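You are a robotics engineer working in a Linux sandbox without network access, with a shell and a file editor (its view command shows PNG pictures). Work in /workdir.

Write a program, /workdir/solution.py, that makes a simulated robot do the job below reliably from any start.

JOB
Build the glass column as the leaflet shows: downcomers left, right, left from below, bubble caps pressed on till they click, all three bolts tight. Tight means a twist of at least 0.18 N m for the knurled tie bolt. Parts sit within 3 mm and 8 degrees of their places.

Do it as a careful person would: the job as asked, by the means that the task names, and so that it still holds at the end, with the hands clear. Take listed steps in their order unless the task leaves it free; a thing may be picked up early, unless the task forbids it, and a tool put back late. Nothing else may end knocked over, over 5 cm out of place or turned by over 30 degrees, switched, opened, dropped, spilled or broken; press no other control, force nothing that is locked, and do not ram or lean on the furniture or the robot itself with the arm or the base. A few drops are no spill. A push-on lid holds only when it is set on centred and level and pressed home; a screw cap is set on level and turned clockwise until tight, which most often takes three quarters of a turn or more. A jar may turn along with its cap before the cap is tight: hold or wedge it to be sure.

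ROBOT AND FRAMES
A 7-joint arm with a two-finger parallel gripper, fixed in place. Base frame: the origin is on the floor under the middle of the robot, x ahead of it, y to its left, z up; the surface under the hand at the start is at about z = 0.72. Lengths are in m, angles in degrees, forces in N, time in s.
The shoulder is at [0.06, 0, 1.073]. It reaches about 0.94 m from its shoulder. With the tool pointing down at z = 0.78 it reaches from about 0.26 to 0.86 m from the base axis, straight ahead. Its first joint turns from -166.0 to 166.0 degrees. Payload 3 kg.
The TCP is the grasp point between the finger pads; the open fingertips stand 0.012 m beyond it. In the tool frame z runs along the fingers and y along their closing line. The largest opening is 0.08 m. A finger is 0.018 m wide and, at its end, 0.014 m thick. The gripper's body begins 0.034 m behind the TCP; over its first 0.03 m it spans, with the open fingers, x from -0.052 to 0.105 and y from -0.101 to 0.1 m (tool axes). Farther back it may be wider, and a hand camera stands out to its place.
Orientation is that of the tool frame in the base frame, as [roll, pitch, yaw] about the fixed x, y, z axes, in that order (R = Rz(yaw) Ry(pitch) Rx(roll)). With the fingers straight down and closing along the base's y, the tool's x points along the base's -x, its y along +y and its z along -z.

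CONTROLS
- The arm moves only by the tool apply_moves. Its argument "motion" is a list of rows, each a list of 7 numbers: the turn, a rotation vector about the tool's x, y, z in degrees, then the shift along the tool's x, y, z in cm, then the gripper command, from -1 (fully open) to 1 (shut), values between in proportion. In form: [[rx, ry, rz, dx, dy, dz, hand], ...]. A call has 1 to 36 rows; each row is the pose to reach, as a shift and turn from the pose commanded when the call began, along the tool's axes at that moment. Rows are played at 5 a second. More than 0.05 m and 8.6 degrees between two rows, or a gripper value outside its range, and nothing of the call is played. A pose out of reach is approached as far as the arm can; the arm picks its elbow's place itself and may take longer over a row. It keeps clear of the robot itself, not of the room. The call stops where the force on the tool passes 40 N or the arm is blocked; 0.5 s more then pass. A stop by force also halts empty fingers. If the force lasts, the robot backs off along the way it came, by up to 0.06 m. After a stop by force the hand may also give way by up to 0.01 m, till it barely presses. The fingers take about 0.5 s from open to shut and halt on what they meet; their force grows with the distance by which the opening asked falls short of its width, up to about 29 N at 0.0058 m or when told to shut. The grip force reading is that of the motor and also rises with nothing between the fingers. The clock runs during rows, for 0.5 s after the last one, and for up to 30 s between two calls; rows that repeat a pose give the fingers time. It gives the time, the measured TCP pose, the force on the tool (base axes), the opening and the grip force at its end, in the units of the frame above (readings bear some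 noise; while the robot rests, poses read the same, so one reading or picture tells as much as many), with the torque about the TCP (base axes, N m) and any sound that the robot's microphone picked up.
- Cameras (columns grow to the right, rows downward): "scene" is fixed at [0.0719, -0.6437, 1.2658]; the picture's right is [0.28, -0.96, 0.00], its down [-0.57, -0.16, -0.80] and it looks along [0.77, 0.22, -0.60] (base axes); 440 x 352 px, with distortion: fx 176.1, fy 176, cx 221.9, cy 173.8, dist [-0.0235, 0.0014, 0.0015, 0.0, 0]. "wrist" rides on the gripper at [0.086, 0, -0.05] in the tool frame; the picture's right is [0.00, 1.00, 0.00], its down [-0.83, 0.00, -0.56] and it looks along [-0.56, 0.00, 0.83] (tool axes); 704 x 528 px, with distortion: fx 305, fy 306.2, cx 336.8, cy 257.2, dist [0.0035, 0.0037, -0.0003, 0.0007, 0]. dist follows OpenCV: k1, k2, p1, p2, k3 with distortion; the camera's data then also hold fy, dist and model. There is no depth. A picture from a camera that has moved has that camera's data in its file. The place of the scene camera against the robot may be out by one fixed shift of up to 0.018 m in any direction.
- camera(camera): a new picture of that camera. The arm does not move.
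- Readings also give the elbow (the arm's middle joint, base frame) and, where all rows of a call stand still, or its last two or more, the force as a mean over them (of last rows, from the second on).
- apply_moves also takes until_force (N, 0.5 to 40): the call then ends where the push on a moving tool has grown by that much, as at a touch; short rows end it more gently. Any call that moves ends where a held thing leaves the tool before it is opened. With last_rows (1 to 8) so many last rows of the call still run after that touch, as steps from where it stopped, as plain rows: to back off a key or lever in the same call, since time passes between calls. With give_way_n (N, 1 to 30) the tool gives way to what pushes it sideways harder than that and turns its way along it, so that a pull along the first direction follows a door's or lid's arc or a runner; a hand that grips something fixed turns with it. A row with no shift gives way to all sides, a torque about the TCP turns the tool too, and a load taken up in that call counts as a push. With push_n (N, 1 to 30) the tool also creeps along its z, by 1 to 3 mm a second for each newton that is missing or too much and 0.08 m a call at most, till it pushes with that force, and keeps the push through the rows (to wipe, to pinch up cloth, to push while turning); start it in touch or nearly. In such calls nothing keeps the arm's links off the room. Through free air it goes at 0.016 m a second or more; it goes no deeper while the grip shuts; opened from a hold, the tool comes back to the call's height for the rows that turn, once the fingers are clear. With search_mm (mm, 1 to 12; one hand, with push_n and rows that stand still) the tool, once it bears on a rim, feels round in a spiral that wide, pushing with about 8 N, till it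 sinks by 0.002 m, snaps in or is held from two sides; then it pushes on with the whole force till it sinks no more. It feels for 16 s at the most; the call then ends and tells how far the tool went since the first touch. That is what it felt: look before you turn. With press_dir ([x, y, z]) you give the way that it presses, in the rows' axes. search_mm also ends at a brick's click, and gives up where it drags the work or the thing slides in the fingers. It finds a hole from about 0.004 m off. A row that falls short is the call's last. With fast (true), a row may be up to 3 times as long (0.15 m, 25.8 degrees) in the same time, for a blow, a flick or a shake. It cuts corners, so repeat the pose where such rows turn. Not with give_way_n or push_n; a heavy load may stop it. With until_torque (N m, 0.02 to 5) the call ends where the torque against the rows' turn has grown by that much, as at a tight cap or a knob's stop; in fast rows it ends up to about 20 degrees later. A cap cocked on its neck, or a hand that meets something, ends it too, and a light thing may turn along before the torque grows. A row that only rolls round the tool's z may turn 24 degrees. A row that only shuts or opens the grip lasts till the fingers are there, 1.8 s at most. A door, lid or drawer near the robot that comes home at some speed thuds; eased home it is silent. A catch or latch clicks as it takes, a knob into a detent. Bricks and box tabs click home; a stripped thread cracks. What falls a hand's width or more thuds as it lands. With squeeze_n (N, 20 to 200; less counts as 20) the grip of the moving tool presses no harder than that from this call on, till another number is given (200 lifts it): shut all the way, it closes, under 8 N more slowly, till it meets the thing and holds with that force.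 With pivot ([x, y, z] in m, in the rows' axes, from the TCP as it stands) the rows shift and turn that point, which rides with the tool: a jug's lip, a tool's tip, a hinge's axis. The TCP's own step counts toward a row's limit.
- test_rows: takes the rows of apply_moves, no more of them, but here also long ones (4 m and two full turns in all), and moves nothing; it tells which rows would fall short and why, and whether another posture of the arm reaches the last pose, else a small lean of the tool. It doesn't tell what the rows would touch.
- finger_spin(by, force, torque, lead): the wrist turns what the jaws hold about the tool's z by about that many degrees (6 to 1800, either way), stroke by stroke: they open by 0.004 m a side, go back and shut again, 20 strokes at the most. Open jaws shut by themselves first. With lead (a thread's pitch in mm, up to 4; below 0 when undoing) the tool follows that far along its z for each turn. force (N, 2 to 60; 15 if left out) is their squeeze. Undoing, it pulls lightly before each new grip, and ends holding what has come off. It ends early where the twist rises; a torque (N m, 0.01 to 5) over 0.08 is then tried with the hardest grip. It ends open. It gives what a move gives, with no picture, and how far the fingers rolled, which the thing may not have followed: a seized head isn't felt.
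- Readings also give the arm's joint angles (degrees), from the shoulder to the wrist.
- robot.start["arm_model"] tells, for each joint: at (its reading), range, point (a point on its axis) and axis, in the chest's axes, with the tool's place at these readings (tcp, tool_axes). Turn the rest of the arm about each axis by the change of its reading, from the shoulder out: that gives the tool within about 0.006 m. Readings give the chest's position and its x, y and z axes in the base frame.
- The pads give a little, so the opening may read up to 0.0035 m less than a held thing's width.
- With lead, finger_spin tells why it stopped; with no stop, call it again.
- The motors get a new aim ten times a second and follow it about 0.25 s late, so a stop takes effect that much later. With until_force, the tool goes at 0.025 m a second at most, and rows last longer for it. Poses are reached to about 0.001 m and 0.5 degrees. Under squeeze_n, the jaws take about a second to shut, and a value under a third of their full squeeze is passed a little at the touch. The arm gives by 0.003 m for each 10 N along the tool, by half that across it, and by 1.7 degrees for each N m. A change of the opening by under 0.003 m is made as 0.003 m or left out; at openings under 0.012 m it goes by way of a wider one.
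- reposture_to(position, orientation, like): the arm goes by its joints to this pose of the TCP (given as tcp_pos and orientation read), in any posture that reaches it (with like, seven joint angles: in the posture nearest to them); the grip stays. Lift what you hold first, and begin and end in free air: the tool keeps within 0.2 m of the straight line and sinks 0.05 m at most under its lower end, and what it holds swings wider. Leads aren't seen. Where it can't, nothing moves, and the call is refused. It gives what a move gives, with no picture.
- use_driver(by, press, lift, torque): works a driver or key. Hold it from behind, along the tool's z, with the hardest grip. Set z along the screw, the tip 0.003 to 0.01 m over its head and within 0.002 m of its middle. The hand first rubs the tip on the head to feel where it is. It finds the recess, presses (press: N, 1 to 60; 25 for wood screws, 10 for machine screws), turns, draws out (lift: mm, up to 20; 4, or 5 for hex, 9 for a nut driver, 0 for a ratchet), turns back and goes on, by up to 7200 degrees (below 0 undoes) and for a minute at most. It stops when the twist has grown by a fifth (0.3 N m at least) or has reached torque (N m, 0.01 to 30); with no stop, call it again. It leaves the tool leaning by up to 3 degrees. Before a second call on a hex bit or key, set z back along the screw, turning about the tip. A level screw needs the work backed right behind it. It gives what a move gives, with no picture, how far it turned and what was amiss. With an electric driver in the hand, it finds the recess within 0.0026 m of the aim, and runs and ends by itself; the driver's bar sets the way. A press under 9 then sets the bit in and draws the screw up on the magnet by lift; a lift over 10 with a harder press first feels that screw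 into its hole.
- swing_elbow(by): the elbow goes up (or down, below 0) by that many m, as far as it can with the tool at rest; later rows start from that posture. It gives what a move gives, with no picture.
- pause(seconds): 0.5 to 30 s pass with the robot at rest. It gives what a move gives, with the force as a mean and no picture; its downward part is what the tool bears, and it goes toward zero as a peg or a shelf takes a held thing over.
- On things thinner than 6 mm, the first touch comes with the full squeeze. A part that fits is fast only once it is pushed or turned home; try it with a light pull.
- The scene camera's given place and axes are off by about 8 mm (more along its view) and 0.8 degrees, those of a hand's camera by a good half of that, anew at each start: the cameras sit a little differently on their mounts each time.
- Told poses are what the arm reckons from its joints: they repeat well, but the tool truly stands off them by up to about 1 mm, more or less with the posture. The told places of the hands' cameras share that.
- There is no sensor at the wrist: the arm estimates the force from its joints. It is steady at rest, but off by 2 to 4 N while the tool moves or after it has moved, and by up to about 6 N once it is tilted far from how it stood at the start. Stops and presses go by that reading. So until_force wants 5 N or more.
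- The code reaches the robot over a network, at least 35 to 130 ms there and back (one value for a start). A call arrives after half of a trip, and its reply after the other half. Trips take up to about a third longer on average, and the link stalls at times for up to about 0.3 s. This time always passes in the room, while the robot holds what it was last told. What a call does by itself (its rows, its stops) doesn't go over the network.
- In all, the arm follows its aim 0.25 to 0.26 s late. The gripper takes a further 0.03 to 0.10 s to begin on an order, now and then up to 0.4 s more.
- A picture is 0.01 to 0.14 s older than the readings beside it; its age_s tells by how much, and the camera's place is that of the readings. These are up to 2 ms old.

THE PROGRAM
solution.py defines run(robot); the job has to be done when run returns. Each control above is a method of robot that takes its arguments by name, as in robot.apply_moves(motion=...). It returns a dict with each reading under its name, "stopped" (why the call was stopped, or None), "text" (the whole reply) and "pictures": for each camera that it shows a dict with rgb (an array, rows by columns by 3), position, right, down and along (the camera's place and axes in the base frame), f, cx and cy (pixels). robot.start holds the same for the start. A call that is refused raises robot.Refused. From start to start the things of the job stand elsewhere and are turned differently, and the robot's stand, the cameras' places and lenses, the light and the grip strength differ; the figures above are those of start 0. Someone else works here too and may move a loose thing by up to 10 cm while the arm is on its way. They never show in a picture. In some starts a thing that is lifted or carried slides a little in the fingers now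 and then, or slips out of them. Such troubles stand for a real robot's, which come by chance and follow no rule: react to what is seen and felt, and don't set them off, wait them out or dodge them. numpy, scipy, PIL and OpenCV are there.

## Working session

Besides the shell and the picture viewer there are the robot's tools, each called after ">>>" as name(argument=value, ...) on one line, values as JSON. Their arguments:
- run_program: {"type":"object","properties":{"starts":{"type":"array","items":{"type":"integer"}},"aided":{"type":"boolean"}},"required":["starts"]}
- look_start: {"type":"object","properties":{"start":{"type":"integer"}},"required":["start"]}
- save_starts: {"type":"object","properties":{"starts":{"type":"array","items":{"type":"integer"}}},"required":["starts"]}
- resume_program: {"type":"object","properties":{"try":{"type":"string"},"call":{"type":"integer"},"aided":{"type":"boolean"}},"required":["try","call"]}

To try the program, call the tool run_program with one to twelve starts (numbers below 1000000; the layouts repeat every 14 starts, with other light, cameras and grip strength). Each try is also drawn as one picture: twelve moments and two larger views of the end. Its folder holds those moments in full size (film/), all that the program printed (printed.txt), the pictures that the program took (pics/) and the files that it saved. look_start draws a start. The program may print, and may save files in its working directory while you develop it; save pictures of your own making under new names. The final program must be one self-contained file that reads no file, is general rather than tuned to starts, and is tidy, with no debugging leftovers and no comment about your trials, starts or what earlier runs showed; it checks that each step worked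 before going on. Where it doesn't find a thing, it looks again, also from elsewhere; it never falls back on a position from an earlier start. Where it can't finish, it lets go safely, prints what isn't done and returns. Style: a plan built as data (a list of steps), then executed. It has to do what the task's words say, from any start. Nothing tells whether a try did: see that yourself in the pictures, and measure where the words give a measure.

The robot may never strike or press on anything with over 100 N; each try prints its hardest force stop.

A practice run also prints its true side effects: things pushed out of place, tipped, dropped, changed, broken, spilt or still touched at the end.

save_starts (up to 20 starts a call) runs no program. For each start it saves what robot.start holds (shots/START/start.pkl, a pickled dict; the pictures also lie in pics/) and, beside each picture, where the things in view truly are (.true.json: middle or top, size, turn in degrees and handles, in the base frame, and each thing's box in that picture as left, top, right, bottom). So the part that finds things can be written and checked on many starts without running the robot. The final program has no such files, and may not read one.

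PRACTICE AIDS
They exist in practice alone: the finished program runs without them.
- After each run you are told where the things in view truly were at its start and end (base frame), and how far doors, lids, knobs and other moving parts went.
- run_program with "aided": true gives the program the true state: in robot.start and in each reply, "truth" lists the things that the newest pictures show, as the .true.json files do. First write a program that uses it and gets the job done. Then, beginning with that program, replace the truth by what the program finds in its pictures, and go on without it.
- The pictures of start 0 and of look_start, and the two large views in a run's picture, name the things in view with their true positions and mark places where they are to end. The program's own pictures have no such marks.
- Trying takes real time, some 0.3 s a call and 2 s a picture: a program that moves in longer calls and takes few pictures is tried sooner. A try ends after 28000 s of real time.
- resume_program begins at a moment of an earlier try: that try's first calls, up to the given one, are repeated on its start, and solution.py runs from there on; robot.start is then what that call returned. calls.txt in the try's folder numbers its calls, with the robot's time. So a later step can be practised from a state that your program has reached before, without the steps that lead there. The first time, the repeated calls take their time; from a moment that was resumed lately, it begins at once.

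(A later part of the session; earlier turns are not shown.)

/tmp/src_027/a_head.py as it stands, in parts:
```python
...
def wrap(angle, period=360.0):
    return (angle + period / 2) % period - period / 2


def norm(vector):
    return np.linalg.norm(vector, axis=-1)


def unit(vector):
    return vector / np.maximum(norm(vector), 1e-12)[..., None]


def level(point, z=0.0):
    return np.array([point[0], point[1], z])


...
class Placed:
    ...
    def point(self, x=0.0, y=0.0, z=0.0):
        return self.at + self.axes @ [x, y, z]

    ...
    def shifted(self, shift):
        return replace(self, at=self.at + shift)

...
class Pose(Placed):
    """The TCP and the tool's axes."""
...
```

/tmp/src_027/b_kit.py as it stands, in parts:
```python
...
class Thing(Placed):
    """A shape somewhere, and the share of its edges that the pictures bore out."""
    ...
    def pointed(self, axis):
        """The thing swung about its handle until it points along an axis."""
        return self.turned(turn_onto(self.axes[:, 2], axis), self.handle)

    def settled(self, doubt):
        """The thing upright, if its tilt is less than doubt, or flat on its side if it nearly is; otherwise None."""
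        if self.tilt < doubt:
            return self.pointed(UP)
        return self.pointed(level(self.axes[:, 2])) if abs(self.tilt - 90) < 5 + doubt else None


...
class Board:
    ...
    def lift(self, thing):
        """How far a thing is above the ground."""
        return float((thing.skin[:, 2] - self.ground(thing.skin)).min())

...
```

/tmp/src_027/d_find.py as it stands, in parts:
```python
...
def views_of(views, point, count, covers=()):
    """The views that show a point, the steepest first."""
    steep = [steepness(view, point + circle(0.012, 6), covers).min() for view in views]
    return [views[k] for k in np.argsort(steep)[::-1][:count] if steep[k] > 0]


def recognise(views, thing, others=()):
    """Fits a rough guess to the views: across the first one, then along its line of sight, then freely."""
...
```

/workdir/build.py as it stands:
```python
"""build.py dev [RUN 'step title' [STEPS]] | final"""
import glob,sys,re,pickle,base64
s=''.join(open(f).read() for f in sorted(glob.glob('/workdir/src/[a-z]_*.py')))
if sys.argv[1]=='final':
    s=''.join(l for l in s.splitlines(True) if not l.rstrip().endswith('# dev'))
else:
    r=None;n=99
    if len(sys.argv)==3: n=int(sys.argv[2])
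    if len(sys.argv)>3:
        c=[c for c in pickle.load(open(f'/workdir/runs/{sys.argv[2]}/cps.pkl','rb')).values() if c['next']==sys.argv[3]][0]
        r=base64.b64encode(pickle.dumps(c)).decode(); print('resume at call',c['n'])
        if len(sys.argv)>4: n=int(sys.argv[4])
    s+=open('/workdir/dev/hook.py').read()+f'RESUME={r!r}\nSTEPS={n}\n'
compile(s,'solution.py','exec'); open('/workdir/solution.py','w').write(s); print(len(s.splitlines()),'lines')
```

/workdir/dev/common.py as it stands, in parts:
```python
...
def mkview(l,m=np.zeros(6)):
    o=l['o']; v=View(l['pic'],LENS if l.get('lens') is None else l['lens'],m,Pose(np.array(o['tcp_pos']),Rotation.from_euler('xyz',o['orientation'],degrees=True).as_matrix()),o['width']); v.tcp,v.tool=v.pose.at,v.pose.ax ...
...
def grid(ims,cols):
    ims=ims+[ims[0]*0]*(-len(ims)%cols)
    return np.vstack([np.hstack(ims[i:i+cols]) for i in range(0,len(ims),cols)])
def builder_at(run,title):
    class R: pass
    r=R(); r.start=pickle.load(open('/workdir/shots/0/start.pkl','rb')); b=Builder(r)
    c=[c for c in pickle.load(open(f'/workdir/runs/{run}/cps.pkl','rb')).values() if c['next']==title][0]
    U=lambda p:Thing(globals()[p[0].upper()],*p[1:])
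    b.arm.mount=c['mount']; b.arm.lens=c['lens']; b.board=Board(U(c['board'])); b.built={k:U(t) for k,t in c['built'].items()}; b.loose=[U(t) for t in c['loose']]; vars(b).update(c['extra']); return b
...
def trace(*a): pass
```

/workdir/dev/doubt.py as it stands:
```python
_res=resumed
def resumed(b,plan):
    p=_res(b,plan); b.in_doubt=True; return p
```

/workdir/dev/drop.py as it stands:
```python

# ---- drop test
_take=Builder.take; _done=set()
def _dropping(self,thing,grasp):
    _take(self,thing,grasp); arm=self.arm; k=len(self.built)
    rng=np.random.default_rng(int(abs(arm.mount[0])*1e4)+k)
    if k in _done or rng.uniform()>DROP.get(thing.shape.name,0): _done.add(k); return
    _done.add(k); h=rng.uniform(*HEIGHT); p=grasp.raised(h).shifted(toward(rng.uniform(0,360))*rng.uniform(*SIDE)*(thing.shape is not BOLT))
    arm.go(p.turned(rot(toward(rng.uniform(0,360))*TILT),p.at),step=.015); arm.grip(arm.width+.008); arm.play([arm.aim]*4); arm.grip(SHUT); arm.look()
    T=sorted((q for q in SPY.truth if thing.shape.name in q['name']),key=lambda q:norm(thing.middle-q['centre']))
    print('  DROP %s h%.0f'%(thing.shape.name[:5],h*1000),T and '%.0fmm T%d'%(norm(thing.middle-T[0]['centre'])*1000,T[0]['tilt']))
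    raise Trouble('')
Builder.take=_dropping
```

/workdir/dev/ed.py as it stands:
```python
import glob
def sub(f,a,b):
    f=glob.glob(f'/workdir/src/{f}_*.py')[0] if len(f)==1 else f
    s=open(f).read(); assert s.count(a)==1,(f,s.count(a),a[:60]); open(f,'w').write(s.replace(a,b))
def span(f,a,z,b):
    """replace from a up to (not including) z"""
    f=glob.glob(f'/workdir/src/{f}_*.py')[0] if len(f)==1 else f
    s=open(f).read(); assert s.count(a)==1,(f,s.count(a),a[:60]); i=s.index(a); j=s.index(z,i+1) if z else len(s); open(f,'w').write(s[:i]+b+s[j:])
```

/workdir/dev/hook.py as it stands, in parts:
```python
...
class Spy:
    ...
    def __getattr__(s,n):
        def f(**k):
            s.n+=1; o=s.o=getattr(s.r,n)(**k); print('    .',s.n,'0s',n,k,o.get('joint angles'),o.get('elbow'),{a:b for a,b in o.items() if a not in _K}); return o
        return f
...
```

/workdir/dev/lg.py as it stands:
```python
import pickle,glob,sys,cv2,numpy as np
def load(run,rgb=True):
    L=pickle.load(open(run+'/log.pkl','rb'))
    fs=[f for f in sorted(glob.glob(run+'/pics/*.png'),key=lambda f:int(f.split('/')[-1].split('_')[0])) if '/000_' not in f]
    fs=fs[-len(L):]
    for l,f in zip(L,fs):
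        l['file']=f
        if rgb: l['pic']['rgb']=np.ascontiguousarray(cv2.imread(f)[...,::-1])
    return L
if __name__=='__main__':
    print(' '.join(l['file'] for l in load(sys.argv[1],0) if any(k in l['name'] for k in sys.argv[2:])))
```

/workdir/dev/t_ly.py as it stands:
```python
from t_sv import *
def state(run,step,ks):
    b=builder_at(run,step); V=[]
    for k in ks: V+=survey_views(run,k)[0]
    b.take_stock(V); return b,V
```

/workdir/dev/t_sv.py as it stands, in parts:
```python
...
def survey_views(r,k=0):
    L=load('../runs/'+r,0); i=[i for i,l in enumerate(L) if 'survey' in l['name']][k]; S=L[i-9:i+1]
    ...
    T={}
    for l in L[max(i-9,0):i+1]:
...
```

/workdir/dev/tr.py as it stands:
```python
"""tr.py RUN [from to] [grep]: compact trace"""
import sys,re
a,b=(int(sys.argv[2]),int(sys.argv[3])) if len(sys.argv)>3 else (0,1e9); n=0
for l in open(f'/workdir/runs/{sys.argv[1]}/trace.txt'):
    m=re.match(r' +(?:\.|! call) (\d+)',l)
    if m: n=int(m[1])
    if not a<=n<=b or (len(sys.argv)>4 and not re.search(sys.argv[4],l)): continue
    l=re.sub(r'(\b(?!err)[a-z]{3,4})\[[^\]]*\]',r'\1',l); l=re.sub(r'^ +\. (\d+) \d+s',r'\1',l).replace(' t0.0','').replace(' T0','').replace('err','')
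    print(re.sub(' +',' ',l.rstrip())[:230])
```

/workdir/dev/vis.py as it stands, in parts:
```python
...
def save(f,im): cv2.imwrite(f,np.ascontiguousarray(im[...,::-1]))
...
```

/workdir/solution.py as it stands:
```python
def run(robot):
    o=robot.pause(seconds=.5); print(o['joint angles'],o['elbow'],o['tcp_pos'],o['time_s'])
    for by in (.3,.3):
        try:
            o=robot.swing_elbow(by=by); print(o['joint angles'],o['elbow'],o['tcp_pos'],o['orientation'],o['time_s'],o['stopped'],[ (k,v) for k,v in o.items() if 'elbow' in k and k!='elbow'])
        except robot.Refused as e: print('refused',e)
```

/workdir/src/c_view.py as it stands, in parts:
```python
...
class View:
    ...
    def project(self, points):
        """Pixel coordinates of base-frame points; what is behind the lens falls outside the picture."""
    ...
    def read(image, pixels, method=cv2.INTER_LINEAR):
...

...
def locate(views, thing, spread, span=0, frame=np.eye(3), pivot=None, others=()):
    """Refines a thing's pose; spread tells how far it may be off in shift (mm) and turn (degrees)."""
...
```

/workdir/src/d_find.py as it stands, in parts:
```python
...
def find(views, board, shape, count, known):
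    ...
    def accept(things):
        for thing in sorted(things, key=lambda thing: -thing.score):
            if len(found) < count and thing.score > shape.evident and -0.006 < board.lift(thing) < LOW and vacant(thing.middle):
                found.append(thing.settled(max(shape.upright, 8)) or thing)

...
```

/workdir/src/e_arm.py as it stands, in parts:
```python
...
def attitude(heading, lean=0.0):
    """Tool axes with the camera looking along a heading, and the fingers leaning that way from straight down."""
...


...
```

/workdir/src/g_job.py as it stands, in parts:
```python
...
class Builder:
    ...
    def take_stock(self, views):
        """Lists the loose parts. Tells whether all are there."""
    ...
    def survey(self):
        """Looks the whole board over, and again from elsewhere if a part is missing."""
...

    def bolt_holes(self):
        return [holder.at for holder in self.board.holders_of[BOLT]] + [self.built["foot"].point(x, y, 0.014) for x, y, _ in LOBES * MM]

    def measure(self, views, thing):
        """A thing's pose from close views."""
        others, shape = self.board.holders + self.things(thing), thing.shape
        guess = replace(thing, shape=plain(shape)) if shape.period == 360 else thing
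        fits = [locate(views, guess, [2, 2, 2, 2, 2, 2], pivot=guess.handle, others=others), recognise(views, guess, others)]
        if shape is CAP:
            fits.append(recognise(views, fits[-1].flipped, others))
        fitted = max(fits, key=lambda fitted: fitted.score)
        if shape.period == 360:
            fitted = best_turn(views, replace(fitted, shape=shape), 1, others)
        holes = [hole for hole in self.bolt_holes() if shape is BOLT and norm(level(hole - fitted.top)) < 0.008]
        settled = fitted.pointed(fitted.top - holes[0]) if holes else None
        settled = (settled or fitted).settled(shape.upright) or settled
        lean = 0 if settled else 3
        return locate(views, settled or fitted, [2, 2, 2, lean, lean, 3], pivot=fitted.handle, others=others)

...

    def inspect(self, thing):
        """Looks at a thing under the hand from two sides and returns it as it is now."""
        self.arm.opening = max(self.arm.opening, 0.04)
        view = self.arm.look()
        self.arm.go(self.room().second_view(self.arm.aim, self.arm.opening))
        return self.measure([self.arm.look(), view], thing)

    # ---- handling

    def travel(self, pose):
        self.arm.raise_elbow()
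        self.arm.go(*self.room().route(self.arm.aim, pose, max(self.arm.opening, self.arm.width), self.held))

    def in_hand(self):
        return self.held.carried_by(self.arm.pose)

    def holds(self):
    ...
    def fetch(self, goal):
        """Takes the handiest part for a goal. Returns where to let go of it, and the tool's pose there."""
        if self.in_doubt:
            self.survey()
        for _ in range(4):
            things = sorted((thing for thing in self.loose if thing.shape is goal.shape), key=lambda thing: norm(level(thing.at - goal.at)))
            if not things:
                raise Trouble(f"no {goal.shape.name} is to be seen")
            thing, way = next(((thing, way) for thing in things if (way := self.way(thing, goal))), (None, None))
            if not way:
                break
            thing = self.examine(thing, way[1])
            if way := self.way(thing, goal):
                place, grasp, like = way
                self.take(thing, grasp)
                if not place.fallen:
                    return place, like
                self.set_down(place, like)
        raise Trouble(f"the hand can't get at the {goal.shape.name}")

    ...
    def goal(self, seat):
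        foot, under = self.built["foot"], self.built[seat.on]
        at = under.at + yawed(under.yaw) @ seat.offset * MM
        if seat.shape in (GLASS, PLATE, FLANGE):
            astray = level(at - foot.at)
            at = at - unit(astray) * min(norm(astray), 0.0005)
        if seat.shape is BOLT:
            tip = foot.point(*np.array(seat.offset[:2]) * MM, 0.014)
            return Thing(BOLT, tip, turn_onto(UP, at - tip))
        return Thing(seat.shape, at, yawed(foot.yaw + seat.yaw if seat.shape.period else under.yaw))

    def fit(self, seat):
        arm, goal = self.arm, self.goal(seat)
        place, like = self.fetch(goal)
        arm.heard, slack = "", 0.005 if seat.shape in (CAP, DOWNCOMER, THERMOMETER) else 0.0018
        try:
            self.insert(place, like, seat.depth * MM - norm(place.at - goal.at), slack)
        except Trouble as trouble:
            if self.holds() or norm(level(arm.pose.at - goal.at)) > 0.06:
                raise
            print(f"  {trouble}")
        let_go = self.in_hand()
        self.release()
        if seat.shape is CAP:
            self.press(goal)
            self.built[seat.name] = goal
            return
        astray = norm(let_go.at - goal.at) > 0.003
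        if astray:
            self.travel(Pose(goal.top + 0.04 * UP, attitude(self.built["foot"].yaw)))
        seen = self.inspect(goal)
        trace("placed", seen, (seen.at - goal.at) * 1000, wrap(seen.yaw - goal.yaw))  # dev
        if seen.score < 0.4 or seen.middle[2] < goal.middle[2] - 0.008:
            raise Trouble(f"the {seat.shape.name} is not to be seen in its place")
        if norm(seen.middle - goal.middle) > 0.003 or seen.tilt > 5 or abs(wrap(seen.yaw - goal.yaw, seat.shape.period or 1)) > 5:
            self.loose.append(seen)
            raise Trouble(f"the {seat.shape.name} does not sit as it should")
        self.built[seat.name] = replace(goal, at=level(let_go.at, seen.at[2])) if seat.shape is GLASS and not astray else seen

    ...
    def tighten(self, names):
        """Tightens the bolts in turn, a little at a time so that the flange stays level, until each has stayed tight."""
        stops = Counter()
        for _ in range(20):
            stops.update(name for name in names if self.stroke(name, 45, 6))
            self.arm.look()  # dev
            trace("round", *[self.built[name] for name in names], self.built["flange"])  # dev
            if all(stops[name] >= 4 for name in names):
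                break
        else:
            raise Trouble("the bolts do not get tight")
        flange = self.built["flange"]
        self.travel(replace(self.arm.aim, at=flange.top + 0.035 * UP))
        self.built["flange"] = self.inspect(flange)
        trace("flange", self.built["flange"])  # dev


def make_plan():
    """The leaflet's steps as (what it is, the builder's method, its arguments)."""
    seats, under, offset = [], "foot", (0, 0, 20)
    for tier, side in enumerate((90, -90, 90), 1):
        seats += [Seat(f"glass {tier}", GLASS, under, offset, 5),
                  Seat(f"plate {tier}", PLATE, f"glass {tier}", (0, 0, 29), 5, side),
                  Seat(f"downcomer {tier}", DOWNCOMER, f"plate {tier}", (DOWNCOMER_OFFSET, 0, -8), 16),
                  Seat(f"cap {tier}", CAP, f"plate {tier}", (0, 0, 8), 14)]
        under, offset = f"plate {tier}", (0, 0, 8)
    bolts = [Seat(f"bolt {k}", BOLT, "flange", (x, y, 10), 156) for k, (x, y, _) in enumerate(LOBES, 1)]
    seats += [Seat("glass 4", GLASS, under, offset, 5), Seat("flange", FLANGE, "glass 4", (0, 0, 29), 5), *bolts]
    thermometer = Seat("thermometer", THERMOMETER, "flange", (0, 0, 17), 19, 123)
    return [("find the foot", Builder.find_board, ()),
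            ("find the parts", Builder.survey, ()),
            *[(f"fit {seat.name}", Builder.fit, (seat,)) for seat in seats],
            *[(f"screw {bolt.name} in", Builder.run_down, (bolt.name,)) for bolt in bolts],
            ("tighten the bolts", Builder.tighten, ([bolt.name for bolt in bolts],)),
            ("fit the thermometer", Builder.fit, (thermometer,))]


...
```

```bash
cd /workdir/dev; cat > t_miss.py <<'E'
from t_ly import *
import common
def miss(run,step,ks,shape,c,show=True):
    b=builder_at(run,step); V=[]
    for k in ks: v,T,off=survey_views(run,k); V+=v
    c=np.array(c)+off; D=[]; s0,t0,p0=common.standing_at,common.tilted_at,common.spots
    def s1(*a,**k): D.append(('S',s0(*a,**k),a[0])); return D[-1][1]
    def t1(*a,**k): D.append((a[4],t0(*a,**k),a[0])); return D[-1][1]
    def p1(views,g,face,count,covers=()):
        r=p0(views,g,face,30,covers)
        if face==shape.face: print('  spots',[int(norm(level(s-c))*1000) for s in r[:16]])
        return r[:count]
    common.standing_at,common.tilted_at,common.spots=s1,t1,p1
    t=time.time(); b.take_stock(V); common.standing_at,common.tilted_at,common.spots=s0,t0,p0
    D=[d for d in D if d[1].shape.name==shape.name]
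    print(run,ks,'found',[(int(norm(f.middle-c)*1000),int(f.score*100),int(f.tilt)) for f in b.loose if f.shape is shape],'near',[(a,int(norm(f.middle-c)*1000),int(f.score*100),int(f.tilt),int(b.board.lift(f)*1000)) for a,f,_ in D if norm(f.middle-c)<.025],'other',max([0]+[int(f.score*100) for a,f,_ in D if norm(f.middle-c)>.025]),'%.0fs'%(time.time()-t),flush=True)
    ims=[]
    for v in views_of(V,c,3):
        p=v.project(c); h=45; sc=200/2/h
        ims.append(cv2.warpAffine(v.picture['rgb'],np.array([[-sc,0,100+sc*p[0]],[0,-sc,100+sc*p[1]]]),(200,200),flags=cv2.INTER_CUBIC))
    return ims
E
python - <<'E'
from t_miss import *
ims=miss('028_start87','fit downcomer 3',[13],DOWNCOMER,[.595,-.15,.75])+miss('028_start87','fit downcomer 3',[-1],DOWNCOMER,[0.648, -0.047, 0.738])+miss('028_start93','fit downcomer 3',[-1],DOWNCOMER,[0.358, -0.485, 0.738])
save('/tmp/o.png',grid(ims,6))
E
python tr.py 028_start87 600 9999 | sed -E 's/(flan|bolt|glas|ther) s[^;]*; ?//g' | grep -v foot | cut -c1-160;  python tr.py 028_start87 149 171 survey | grep -o "down[^;]*;"
```

```text
  spots [97, 136, 132, 99, 64, 63, 104, 52, 52, 37, 116, 10, 186, 9, 479, 164]
028_start87 [13] found [] near [('S', 14, 39, 0, -12)] other 60 29s
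  spots [243, 192, 11, 11, 105, 5, 107, 119, 53, 77, 137, 64, 53, 351, 347, 347]
028_start87 [-1] found [] near [('S', 10, 35, 0, -10), ('S', 13, 47, 2, -18), (90, 14, 45, 85, -14), (18, 5, 42, 16, -10), (90, 1, 60, 90, 0), (18, 12, 47, 19, 0)] other 48 26s
  spots [295, 19, 8, 15, 170, 11, 261, 165, 60, 45, 100, 299, 150, 112, 288, 105]
028_start93 [-1] found [] near [('S', 13, 42, 1, -14), ('S', 12, 37, 3, -16), ('S', 17, 26, 2, -4), ('S', 10, 36, 0, -15), (90, 1, 55, 90, 0), (18, 16, 38, 11, 4), (90, 1, 57, 91, 0), (18, 19, 37, 22, -18), (90, 4, 54, 88, -3), (18, 15, 40, 17, 1), (90, 3, 51, 90, -2), (18, 8, 43, 22, -18)] other 47 61s
600 examined plat s70 t7.3 [0.9,-0.8,-0.5] T7 y89/90;
600 way 0.34 h89 l7 h90 l-0
605 in hand plat s81 t7.7 [0.7,-0.8,0.1] T7 y89/90; plat s83 t7.7 [0.7,-0.7,-0.1] T7 y89/90;
607 in hand plat s75 t0.1 [0.0,-0.6,-0.5] T2 y90/90; plat s76 t0.1 [0.0,-0.5,-0.8] T2 y90/90;
608 lined up [ 0.44 -0. 5.56]
609 lowered [ 0.44 -0. 0.26] [0.1 1.2 3.3]
615 placed plat s66 [0.6,-0.2,-0.4] y92/90; [ 0.62 -0.22 -0.72] 1.31
fit downcomer 3
 no downcomer is to be seen
fit downcomer 3
637 survey 7 cap s55 [0.2,0.3,0.8];
659 survey 7 cap s55 [0.2,0.5,0.9];
 no downcomer is to be seen
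fit downcomer 3
682 survey 7 cap s46 [0.1,0.2,0.2];
704 survey 8 down s66 t90.0 [0.2,-
704 way 12.46 h66 l-15 h0 l30
708 examined down s72 t90.0 [0.6,0.6,-1.5] T90;
708 way 13.43 h159 l-20 h90 l-20
713 in hand down s38 t90.1 [-0.9,0.6,-2.3] T90; down s61 t90.1 [-0.8,0.6,-3.5] T90;
 DROP downc h50 16mm T90

fit downcomer 3
742 survey 7 cap s53 [0.4,0.0,-1.7];
764 survey 7 cap s55 [0.4,0.4,-0.3];
 no downcomer is to be seen
fit downcomer 3
787 survey 7 cap s53 [-0.2,0.1,0.1];
809 survey 7 cap s47 [0.7,-0.2,-2.7];
 no downcomer is to be seen
not done: fit downcomer 3, fit cap 3, fit glass 4, fit flange, fit bolt 1, fit bolt 2, fit bolt 3, screw bolt 1 in, screw bolt 2 in, screw bolt 3 in, tighten th
```

View /tmp/o.png

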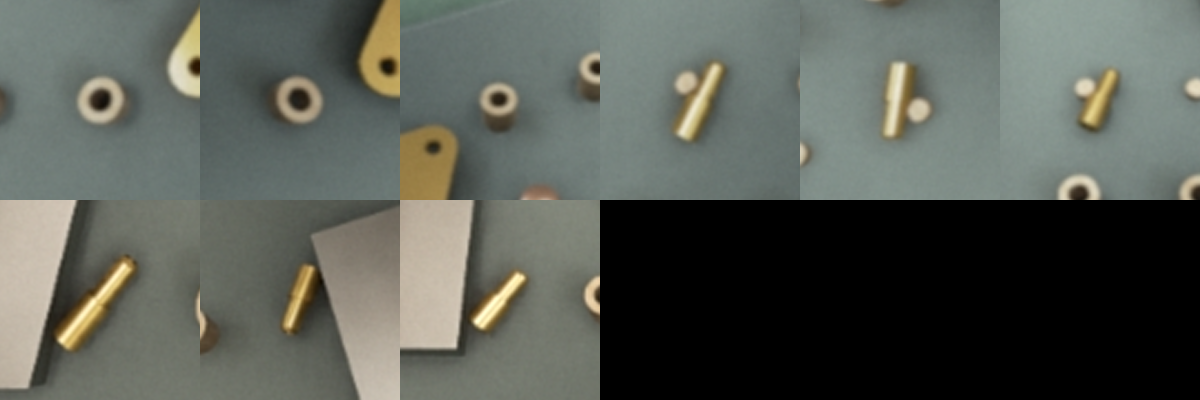

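```bash
cd /workdir/dev; python - <<'E'
from ed import *
sub('d','''            if len(found) < count and thing.score > shape.evident and''','''            least = min(shape.evident, 0.48) if thing.fallen else shape.evident
            if len(found) < count and thing.score > least and''')
E
python tr.py 028_start86 | grep -A200 "DROP cap h38" | grep -E "examined|way|does not|lowered|survey" | sed -E 's/(flan|bolt|glas|ther) s[^;]*; ?//g' | head -32 | cut -c1-110; python - <<'E'
from common import *
import re
# tilt estimates of caps in close views
R=[]
for r in sorted(glob.glob('../runs/02[238]_start*')):
    L=load(r,0); s=open(r+'/trace.txt').read(); b=builder_at(r[8:],'find the parts'); out=[]
    for n,at in re.findall(r'\. (\d+) \d+s examined cap(\[.*?\])',s):
        i=[k for k,l in enumerate(L) if l['n']==int(n)][0]; V=[]
        for l in L[i-1:i+1]:
            l['pic']['rgb']=np.ascontiguousarray(cv2.imread(l['file'])[...,::-1]); V.append(mkview(l,l['mount']))
        t=Thing(CAP,np.array(eval(at))*MM); q=min([q for q in L[i]['truth'] if 'cap' in q['name']],key=lambda q:norm(np.array(q['centre'])-t.middle))
        if norm(np.array(q['centre'])-t.middle)>.01 or q['tilt']>40: continue
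        a=recognise(V,t,b.board.holders); f=a
        for _ in range(3): f=locate(V,f,[2,2,2,10,10,0],pivot=f.middle,others=b.board.holders)
        u=locate(V,f.pointed(UP),[2,2,2,0,0,0],others=b.board.holders)
        R.append((q['tilt'],round(a.tilt),round(f.tilt),int(f.score*100),int(u.score*100)))
print([r for r in R if r[0]>2]); U=np.array([r for r in R if r[0]<=2]); print(len(U),np.sort(U[:,1])[-12:],np.sort(U[:,2])[-12:],np.sort(U[:,3]-U[:,4])[-12:],np.median(U,0))
E
```

```text
402 survey 7 cap s63 t13.6 [-0.0,0
402 way 4.82 h-49 l-9 h40 l5
406 examined cap s54 [-0.1,0.1,-2.0] T19;
406 way 3.86 h-15 l0 h44 l-0
417 lowered [ 0.5 -0.7 14.09] [0. 0.8 1.9]
422 lowered [ 0.5 -0.2 13.29] [-0.2 0.2 -0.4]
426 lowered [ 0.33 -0.39 12.29] [-0.5 -0.5 1.1]
430 lowered [ 0.17 -0.2 11.69] [1.4 1.1 2.3]
 the cap does not go into its place
436 lowered [ 0.37 -0.1 1.3 ] [-0.1 1.3 5.4]
461 survey 7 cap s53 [1.5,0.2,-
461 way 5.49 h-15 l0 h44 l-0
465 examined cap s72 [0.3,0.1,-0.7];
465 way 4.66 h-15 l0 h44 l-0
474 lowered [ 0.26 -0.44 13.04] [-0.2 0.9 0.6]
478 lowered [ 0.56 -0.14 12.94] [ 0.3 -0.6 0.6]
484 lowered [ 0.39 -0.23 13.04] [-0.5 0.9 1.9]
488 lowered [ 0.53 -0.25 12.74] [0.6 1.1 0.1]
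 the cap does not go into its place
494 lowered [-0.36 0.02 -0.1 ] [-0.1 0.6 2.1]
518 survey 7 cap s52 [0.3,0.6,
518 way 4.82 h-15 l-0 h44 l-0
522 examined cap s70 [0.4,-0.1,-1.6];
522 way 4.90 h-15 l0 h44 l-0
533 lowered [ 0.25 0.15 12.18] [-0.9 -0.3 1.2]
537 lowered [ 0.45 0.05 12.08] [ 1.1 -0.2 -0.7]
543 lowered [-0.22 -0.84 11.98] [ 0.8 -1.2 -0.1]
547 lowered [ 0.41 -0.46 11.68] [1. 0.5 0.9]
 the cap does not go into its place
554 lowered [ 0.32 0.15 -0.3 ] [ 0.7 -0.7 1.8]
578 survey 7 cap s65 [0.5,0.3,
578 way 4.59 h-15 l0 h44 l-0
[(19, 7, 10, 70, 66), (19, 7, 9, 63, 55)]
110 [8 8 8 8 8 8 8 8 8 8 9 9] [ 8  8  9  9  9  9  9 10 10 10 10 10] [10 11 11 11 11 12 12 12 13 13 13 15] [ 0.  7.  8. 80. 74.]
```

```bash
cd /workdir/dev; grep -n "least = min" ../src/d_find.py; python tr.py 028_start86 300 375 'placed|DROP|lowered|fit ' | cut -c1-140; python tr.py 028_start86 465 610 'in hand|lined|lowered|touched|pressed' | sed -E 's/; cap.*//' | cut -c1-100; python - <<'E'
from common import *
L=load('../runs/028_start86',0)
for l in L:
    if 330<l['n']<600 and ('hand' in l['name'] or 'placed' in l['name']):
        P=[q for q in l['truth'] if 'plate' in q['name'] and q['centre'][2]>.85]; C=[q for q in l['truth'] if 'cap' in q['name'] and q['centre'][2]>.88]
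        if P: print(l['n'],P[0]['centre'],P[0]['tilt'],C and (C[0]['centre'],C[0]['tilt']),l['o']['tcp_pos'])
E
```

```text
94:            least = min(shape.evident, 0.48) if thing.fallen else shape.evident
300 lowered [ 0.74 -0.04 0.44] [-0.6 0.6 3. ]
fit glass 3
322 lowered [0.16 0.18 0.39] [0.3 1.5 4.8]
328 placed glas s71 [-0.5,0.3,-0.0]; [0.15 0.05 0.54] -0.02
fit plate 3
341 lowered [ 0.43 -0.45 -0.57] [-0.3 0.3 3.2]
346 placed plat s74 [-0.3,0.1,0.0] y44/45; [ 0.39 -0.16 0.07] -0.61
fit downcomer 3
359 lowered [ 0.32 0.15 -0.57] [ 0.8 0.8 -0.1]
364 placed down s84 [0.0,0.0,-0.7]; [ 0.42 0.42 -0.69] 0.00
fit cap 3
 DROP cap h38 7mm T19
fit cap 3
470 in hand cap s72 t0.1 [-0.2,-0.2,-0.6]
472 in hand cap s47 t0.3 [0.3,-0.0,-0.5]
473 lined up [ 0.11 -0.23 4.84]
474 lowered [ 0.26 -0.44 13.04] [-0.2 0.9 0.6]
476 in hand cap s45 t0.1 [-0.3,0.1,-0.9]
477 lined up [0.01 0.06 5.14]
478 lowered [ 0.56 -0.14 12.94] [ 0.3 -0.6 0.6]
480 in hand cap s54 t0.1 [0.1,-0.5,-0.5]
483 lined up [-1.04 -0.79 4.54]
484 lowered [ 0.39 -0.23 13.04] [-0.5 0.9 1.9]
486 in hand cap s47 t0.1 [-0.1,-0.0,-0.7]
487 lined up [0.96 0.91 4.94]
488 lowered [ 0.53 -0.25 12.74] [0.6 1.1 0.1]
491 in hand cap s71 t0.1 [0.4,-0.4,-0.3]
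493 lined up [-0.29 0.42 4.9 ]
494 lowered [-0.36 0.02 -0.1 ] [-0.1 0.6 2.1]
527 in hand cap s72 t0.1 [1.2,-0.4,-1.1]
529 in hand cap s26 t0.3 [0.2,0.7,-1.4]
532 lined up [-0.4 0.55 5.18]
533 lowered [ 0.25 0.15 12.18] [-0.9 -0.3 1.2]
535 in hand cap s30 t0.2 [0.7,0.2,-1.9]
536 lined up [ 0.17 -0.08 5.18]
537 lowered [ 0.45 0.05 12.08] [ 1.1 -0.2 -0.7]
539 in hand cap s33 t0.2 [0.7,0.4,-1.5]
542 lined up [-1.43 -1.48 5.08]
543 lowered [-0.22 -0.84 11.98] [ 0.8 -1.2 -0.1]
545 in hand cap s30 t0.2 [0.3,0.3,-1.7]
546 lined up [1.17 0.62 5.18]
547 lowered [ 0.41 -0.46 11.68] [1. 0.5 0.9]
550 in hand cap s70 t0.3 [0.5,-0.1,-1.0]
553 lined up [ 0.01 -0.56 4.9 ]
554 lowered [ 0.32 0.15 -0.3 ] [ 0.7 -0.7 1.8]
587 in hand cap s75 t0.1 [0.5,-0.4,-0.6]
589 in hand cap s45 t0.1 [0.7,0.7,-0.6]
590 lined up [-0.09 0.26 5.01]
591 lowered [-0.14 0.07 0.01] [-0.3 0.9 2.5]
595 touched [-0.38 0.12 1.27] [-2. 0.2 4.3] snap
596 pressed [-0.18 -0.08 1.27] [-0.5 0.2 7.5] snap
597 pressed [-0.18 -0.08 1.17] [-1.2 0.8 11.2] snap
598 pressed [-0.18 -0.18 1.17] [-1.9 1.2 13.4] snap
609 in hand glas s71 [0.1,0.3,-1.0]; glas s73 [0.0,0.3,-1.8];
339 [0.531, -0.375, 0.887] 0 [] [0.5308, -0.3748, 0.9012]
346 [0.531, -0.375, 0.866] 0 [] [0.6005, -0.3744, 0.9345]
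355 [0.531, -0.375, 0.866] 0 [] [0.3151, -0.527, 0.7927]
357 [0.531, -0.375, 0.866] 0 [] [0.5439, -0.3615, 0.9121]
364 [0.531, -0.375, 0.866] 0 [] [0.5942, -0.3126, 0.9341]
373 [0.531, -0.375, 0.866] 0 [] [0.3573, -0.5692, 0.7745]
411 [0.531, -0.375, 0.866] 0 [] [0.3604, -0.5735, 0.7762]
413 [0.531, -0.375, 0.866] 0 ([0.53, -0.375, 0.904], 21) [0.5306, -0.3744, 0.9109]
419 [0.531, -0.375, 0.866] 0 ([0.531, -0.376, 0.903], 21) [0.5315, -0.3747, 0.9103]
424 [0.533, -0.376, 0.866] 0 ([0.53, -0.375, 0.905], 12) [0.5307, -0.374, 0.9106]
428 [0.533, -0.376, 0.866] 0 ([0.53, -0.376, 0.904], 12) [0.5303, -0.3751, 0.9106]
433 [0.533, -0.376, 0.866] 0 [] [0.3596, -0.5731, 0.7825]
470 [0.533, -0.376, 0.866] 0 [] [0.3572, -0.5699, 0.7747]
472 [0.533, -0.376, 0.866] 0 ([0.531, -0.375, 0.902], 0) [0.5316, -0.3744, 0.9109]
476 [0.533, -0.376, 0.866] 0 ([0.531, -0.375, 0.902], 0) [0.531, -0.3742, 0.9105]
480 [0.533, -0.376, 0.866] 0 ([0.53, -0.375, 0.902], 0) [0.5304, -0.3748, 0.9108]
486 [0.533, -0.376, 0.866] 0 ([0.53, -0.376, 0.902], 0) [0.5302, -0.3754, 0.9106]
491 [0.533, -0.376, 0.866] 0 [] [0.3588, -0.5701, 0.7809]
527 [0.533, -0.376, 0.866] 0 [] [0.3577, -0.5701, 0.7741]
529 [0.533, -0.376, 0.866] 0 ([0.531, -0.375, 0.902], 0) [0.5316, -0.3735, 0.9102]
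535 [0.533, -0.376, 0.866] 0 ([0.53, -0.375, 0.903], 0) [0.5311, -0.3741, 0.9107]
539 [0.533, -0.376, 0.866] 0 ([0.53, -0.375, 0.903], 0) [0.5311, -0.3739, 0.9111]
545 [0.533, -0.376, 0.866] 0 ([0.529, -0.376, 0.903], 0) [0.5297, -0.375, 0.9109]
550 [0.532, -0.376, 0.866] 0 [] [0.3571, -0.5698, 0.7802]
587 [0.532, -0.376, 0.866] 0 [] [0.3572, -0.5701, 0.7749]
589 [0.532, -0.376, 0.866] 0 ([0.53, -0.375, 0.902], 0) [0.5312, -0.3734, 0.911]
```

```bash
cd /workdir/dev; python - <<'E'
from ed import *
span('g','    def bolt_holes(self):','    def measure(self','''    def at_rest(self, thing):
        """A thing with the tilt that follows from what it stands on; None if only the pictures can tell."""
        if thing.shape is BOLT:
            holes = [holder.at for holder in self.board.holders_of[BOLT]] + [self.thread(lobe) for lobe in LOBES]
            for hole in holes:
                if norm(level(hole - thing.top)) < 0.008:
                    thing = thing.pointed(thing.top - hole)
                    return thing.settled(BOLT.upright) or thing
        if thing.shape is CAP and not thing.fallen:
            for peg in self.board.holders_of[CAP]:
                if 0.004 < norm(level(thing.middle - peg.at)) < 0.0125:
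                    return thing.pointed(3 * UP + unit(level(thing.middle - peg.at)))
        return thing.settled(thing.shape.upright)

    def thread(self, lobe):
        """Where a bolt meets its thread in the foot."""
        return self.built["foot"].point(lobe[0] * MM, lobe[1] * MM, 0.014)

''')
span('g','        holes = [hole for hole in self.bolt_holes()','        lean = 0 if settled','''        settled = self.at_rest(fitted)
''')
sub('g','''            tip = foot.point(*np.array(seat.offset[:2]) * MM, 0.014)
''','''            tip = self.thread(seat.offset)
''')
sub('g','''    def inspect(self, thing):
        """Looks at a thing under the hand from two sides and returns it as it is now."""
''','''    def hover_over(self, thing):
        self.travel(Pose(thing.top + 0.04 * UP, attitude(self.built["foot"].yaw)))

    def inspect(self, thing):
        """Looks at a thing under the hand from two sides and returns it as it is now."""
''')
sub('g','''    # ---- handling
''','''    def review(self, name):
        """Looks again at a part of the column that may have shifted."""
        thing = self.built[name]
        self.hover_over(thing)
        seen = self.inspect(thing)
        trace("review", seen, (seen.at - thing.at) * 1000)  # dev
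        if seen.score > 0.4:
            self.built[name] = replace(thing, at=seen.at)

    # ---- handling
''')
sub('g','''            self.travel(Pose(goal.top + 0.04 * UP, attitude(self.built["foot"].yaw)))
''','''            self.hover_over(goal)
''')
sub('g','''        if self.in_doubt:
            self.survey()
        for _ in range(4):''','''        for _ in range(4):''')
sub('g','''    def fit(self, seat):
''','''    def fit(self, seat):
        """Puts a part in its place and checks that it sits there."""
        if self.in_doubt:
            self.survey()
            if seat.on != "foot":
                self.review(seat.on)
''')
span('g','''        flange = self.built["flange"]
        self.travel(''','''

def make_plan''','''        self.review("flange")
''')
sub('g','tries=5','tries=6')
E
cd ..; python build.py dev 028_start86 'fit cap 3' 1; cat dev/doubt.py >> solution.py; python dev/tr.py 028_start86 | grep -B1 "DROP cap h38" | cut -c1-60
```

```text
resume at call 364
1424 lines
373 in hand cap s74 t0.1 [0.2,-0.6,-1.0]; cap s19 t0.1 [0.2,
 DROP cap h38 7mm T19
```

```bash
cd /workdir/dev; python - <<'E'
from ed import *
sub('g','''        if seen.score > 0.4:
            self.built[name] = replace(thing, at=seen.at)
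''','''        if seen.score > 0.5 and 0.001 < norm(seen.at - thing.at) < 0.005:
            self.built[name] = thing.shifted(level(seen.at - thing.at))
''')
E
cd ..; python build.py dev 028_start86 'fit cap 3' 2; cat dev/doubt.py >> solution.py
```

```text
resume at call 364
1424 lines
```

>>> resume_program(try="028_start86", call=378, aided=true)

```text
start 86: the program ran to its end; ended at 684 s after 70 calls; force stops 0; side effects: none; picture: runs/030_start86/film.png
truly, at the start (base frame, m): sight glass middle [0.904, -0.207, 0.749], turned -37.0 degrees; bubble plate middle [0.742, -0.347, 0.75], turned 45.0 degrees; brass downcomer middle [0.392, -0.449, 0.75], turned -135.0 degrees; sight glass middle [0.825, -0.284, 0.749], turned -114.0 degrees; bubble plate middle [0.679, -0.283, 0.75], turned -135.0 degrees; brass downcomer middle [0.353, -0.488, 0.75], turned -135.0 degrees; sight glass middle [0.785, -0.092, 0.749], turned -75.0 degrees; bubble plate middle [0.615, -0.219, 0.75], turned 45.0 degrees; brass downcomer middle [0.315, -0.527, 0.75], turned -135.0 degrees; sight glass middle [0.739, -0.202, 0.749], turned -135.0 degrees; three-lobed head flange middle [0.292, -0.624, 0.757], turned -135.0 degrees; dial thermometer middle [0.676, -0.159, 0.751], turned -51.0 degrees; bubble cap middle [0.435, -0.492, 0.741], turned -135.0 degrees; bubble cap middle [0.396, -0.53, 0.741], turned -135.0 degrees; bubble cap middle [0.357, -0.569, 0.741], turned -135.0 degrees; knurled tie bolt middle [0.509, -0.58, 0.821], turned -135.0 degrees
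truly, at the end (base frame, m): sight glass middle [0.531, -0.375, 0.88], turned -143.0 degrees; bubble plate middle [0.531, -0.375, 0.866], turned 45.0 degrees; sight glass middle [0.531, -0.376, 0.806], turned -68.0 degrees; bubble plate middle [0.531, -0.375, 0.792], turned 46.0 degrees; sight glass middle [0.531, -0.375, 0.843], turned -106.0 degrees; bubble plate middle [0.531, -0.375, 0.829], turned -135.0 degrees; brass downcomer middle [0.544, -0.362, 0.863], turned -104.0 degrees; sight glass middle [0.531, -0.375, 0.769], turned -150.0 degrees; three-lobed head flange middle [0.292, -0.624, 0.757], turned -135.0 degrees; dial thermometer middle [0.676, -0.159, 0.751], turned -51.0 degrees; bubble cap middle [0.531, -0.375, 0.872], turned -29.0 degrees; knurled tie bolt middle [0.509, -0.58, 0.821], turned -135.0 degrees; knurled tie bolt middle [0.449, -0.64, 0.821], turned -135.0 degrees; knurled tie bolt middle [0.389, -0.7, 0.821], turned -135.0 degrees; column foot middle [0.534, -0.378, 0.744], turned -135.0 degrees; column kit board middle [0.551, -0.396, 0.748], turned -135.0 degrees
the column is built
```

```bash
cd /workdir; python dev/tr.py $(ls runs | tail -1) | cut -c1-150 | head -40
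```

```text
fit cap 3
383 swing_elbow {'by': 0.3} [-52.4, 24.3, -21.5, 100.1, 1.9, 70.7, -28.8] [0.1579, -0.1771, 1.3299] {'out of reach, approached as far as the arm can':
387 foot foot s79; [ 0.16 -0.17 0. ] 0.07
387 survey 7 flan s84 [-5.0,21.6,0.1] y75/-135; bolt s77 [0.2,-0.4,-0.3] y0/-135; bolt s72 [1.2,-0.2,-0.2] y-0/-135; bolt s70 [0.7,-0.6,-0.5] y-0/-135
391 review plat s84 [-0.1,0.3,-0.3] y38/45; [ 0.22 0.19 -0.33]
391 way 3.52 h-15 l-0 h44 l-0
395 examined cap s64 t18.4 [-0.0,-0.2,-1.4] T19;
395 way 5.88 h-54 l-8 h49 l10
400 in hand cap s75 t18.5 [-0.1,-0.6,-0.5] T20; cap s24 t18.5 [-0.1,-0.6,-1.8] T20;
402 in hand cap s63 t0.1 [0.1,0.6,-0.7] T2; cap s36 t0.1 [0.1,0.6,-1.9] T2;
403 lined up [ 0.14 -0.53 4.76]
404 lowered [ 0.22 -0.81 0.36] [-2.1 0.7 2.9]
408 touched [ 0.22 -0.28 1.17] [-2.5 1.8 2.9]
409 pressed [ 0.22 -0.38 1.07] [-1.3 1.1 6.2]
410 pressed [ 0.22 -0.38 1.07] [-1.5 1.2 8.1]
411 pressed [ 0.32 -0.48 0.87] [-2.7 2. 12. ]
412 pressed [ 0.42 -0.58 0.87] [-3.5 2.7 14.1]
413 pressed [ 0.42 -0.28 -0.03] [-3.5 2.6 15.6] snap
fit glass 4
415 way 5.08 h165 l-30 h59 l-30
419 examined glas s88 [0.4,-0.2,-0.6];
419 way 5.13 h165 l-30 h59 l-30
424 in hand glas s74 t0.1 [-0.3,-0.2,-0.0]; glas s76 t0.1 [-0.4,-0.2,-0.9];
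426 in hand glas s61 [-0.5,-0.5,-0.3]; glas s60 [-0.4,-0.4,-1.1];
427 lined up [0.22 0.23 4.5 ]
428 lowered [ 0.22 0.13 -0.4 ] [0.8 0. 2.8]
433 placed glas s63 [-0.2,0.5,-0.2]; [ 0.46 0.29 -0.25] -0.01
the column is built
```

```bash
cd /workdir; grep swing runs/030_start86/trace.txt | cut -c1-420; grep -n -B1 -A1 swing runs/030_start86/calls.txt | cut -c1-260; python - <<'E'
import pickle
for n,k,o in pickle.load(open('/workdir/runs/030_start86/moves.pkl','rb'))[:14]: print(n,o['tcp_pos'],o['orientation'],o['joint angles'])
E
```

```text
    . 383 0s swing_elbow {'by': 0.3} [-52.4, 24.3, -21.5, 100.1, 1.9, 70.7, -28.8] [0.1579, -0.1771, 1.3299] {'out of reach, approached as far as the arm can': 'row 1'}
396-396 600.7 s camera
397:397 601.9 s swing_elbow
398-398 603.3 s apply_moves
365 [0.5579, -0.402, 0.9817] [-180.0, -15.2, -65.0] [-37.6, 15.6, -0.4, 115.9, -11.7, 35.4, -144.2]
366 [0.5175, -0.4082, 0.9819] [180.0, -15.3, -65.1] [-39.8, 11.4, -1.2, 122.1, -10.9, 33.0, -147.4]
368 [0.3199, -0.6056, 0.981] [-179.9, -15.2, -65.1] [-61.2, 18.1, -5.9, 113.1, 4.1, 33.8, -184.6]
370 [0.7315, -0.1956, 0.9822] [179.9, -15.2, -65.1] [-18.5, 26.7, 5.0, 97.5, -19.1, 47.8, -117.2]
372 [0.7183, -0.1056, 0.973] [177.3, -12.4, 148.6] [-4.3, 32.7, -8.6, 84.9, 11.7, 73.9, 15.4]
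373 [0.7179, -0.0974, 0.9717] [180.0, -14.8, 135.0] [-3.0, 33.8, -9.9, 83.3, 13.9, 76.3, 28.2]
375 [0.5899, -0.2249, 0.9715] [180.0, -14.8, 135.0] [-10.4, 19.1, -15.5, 106.6, 10.6, 69.4, 14.3]
377 [0.4622, -0.3513, 0.9721] [179.9, -14.8, 135.0] [-19.7, 13.2, -22.8, 115.4, 6.2, 67.3, -0.8]
379 [0.3483, -0.4643, 0.9713] [179.9, -14.8, 135.0] [-29.8, 16.0, -29.2, 113.0, 4.6, 67.5, -16.3]
381 [0.2348, -0.5767, 0.9716] [179.7, -15.2, 134.8] [-42.9, 26.5, -32.7, 100.0, 7.2, 71.1, -32.4]
384 [0.3065, -0.662, 1.0112] [-179.9, 0.0, 134.8] [-55.4, 32.5, -18.3, 82.8, 10.5, 66.4, -30.1]
386 [0.3987, -0.5701, 1.011] [-179.9, 0.0, 134.8] [-44.8, 23.8, -16.8, 95.9, 7.5, 61.4, -18.7]
388 [0.5308, -0.3745, 0.9161] [-179.9, 0.0, 134.8] [-31.2, 20.5, -7.6, 115.5, 3.6, 44.4, 4.3]
390 [0.5802, -0.4241, 0.9354] [-179.9, -0.1, 134.8] [-32.6, 29.7, -7.6, 97.5, 4.6, 53.3, 3.3]
```

```bash
cd /workdir/dev; python - <<'E'
from ed import *
sub('hook.py',"s.n+=1; o=s.o=getattr(s.r,n)(**k); print('    .',s.n,'0s',n,k,o.get('joint angles'),o.get('elbow'),{a:b for a,b in o.items() if a not in _K}); return o",
 "s.n+=1; p=s.o; o=s.o=getattr(s.r,n)(**k); print('    .',s.n,'0s',n,p['joint angles'][2],o['joint angles'][2],(np.array(o['tcp_pos'])-p['tcp_pos'])*1000,wrap(np.array(o['orientation'])-p['orientation']),p['width'],o['width'],o['stopped']); return o")
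E
cd ..; cp -r src /tmp/src_030; python build.py dev; cat dev/drop.py >> solution.py; echo "DROP=dict(glass=.1,plate=.1,downcomer=.3,cap=.2,flange=.1,bolt=.15,thermometer=.5); HEIGHT=(.025,.06); SIDE=(0,.002); TILT=0" >> solution.py
```

```text
1424 lines
```

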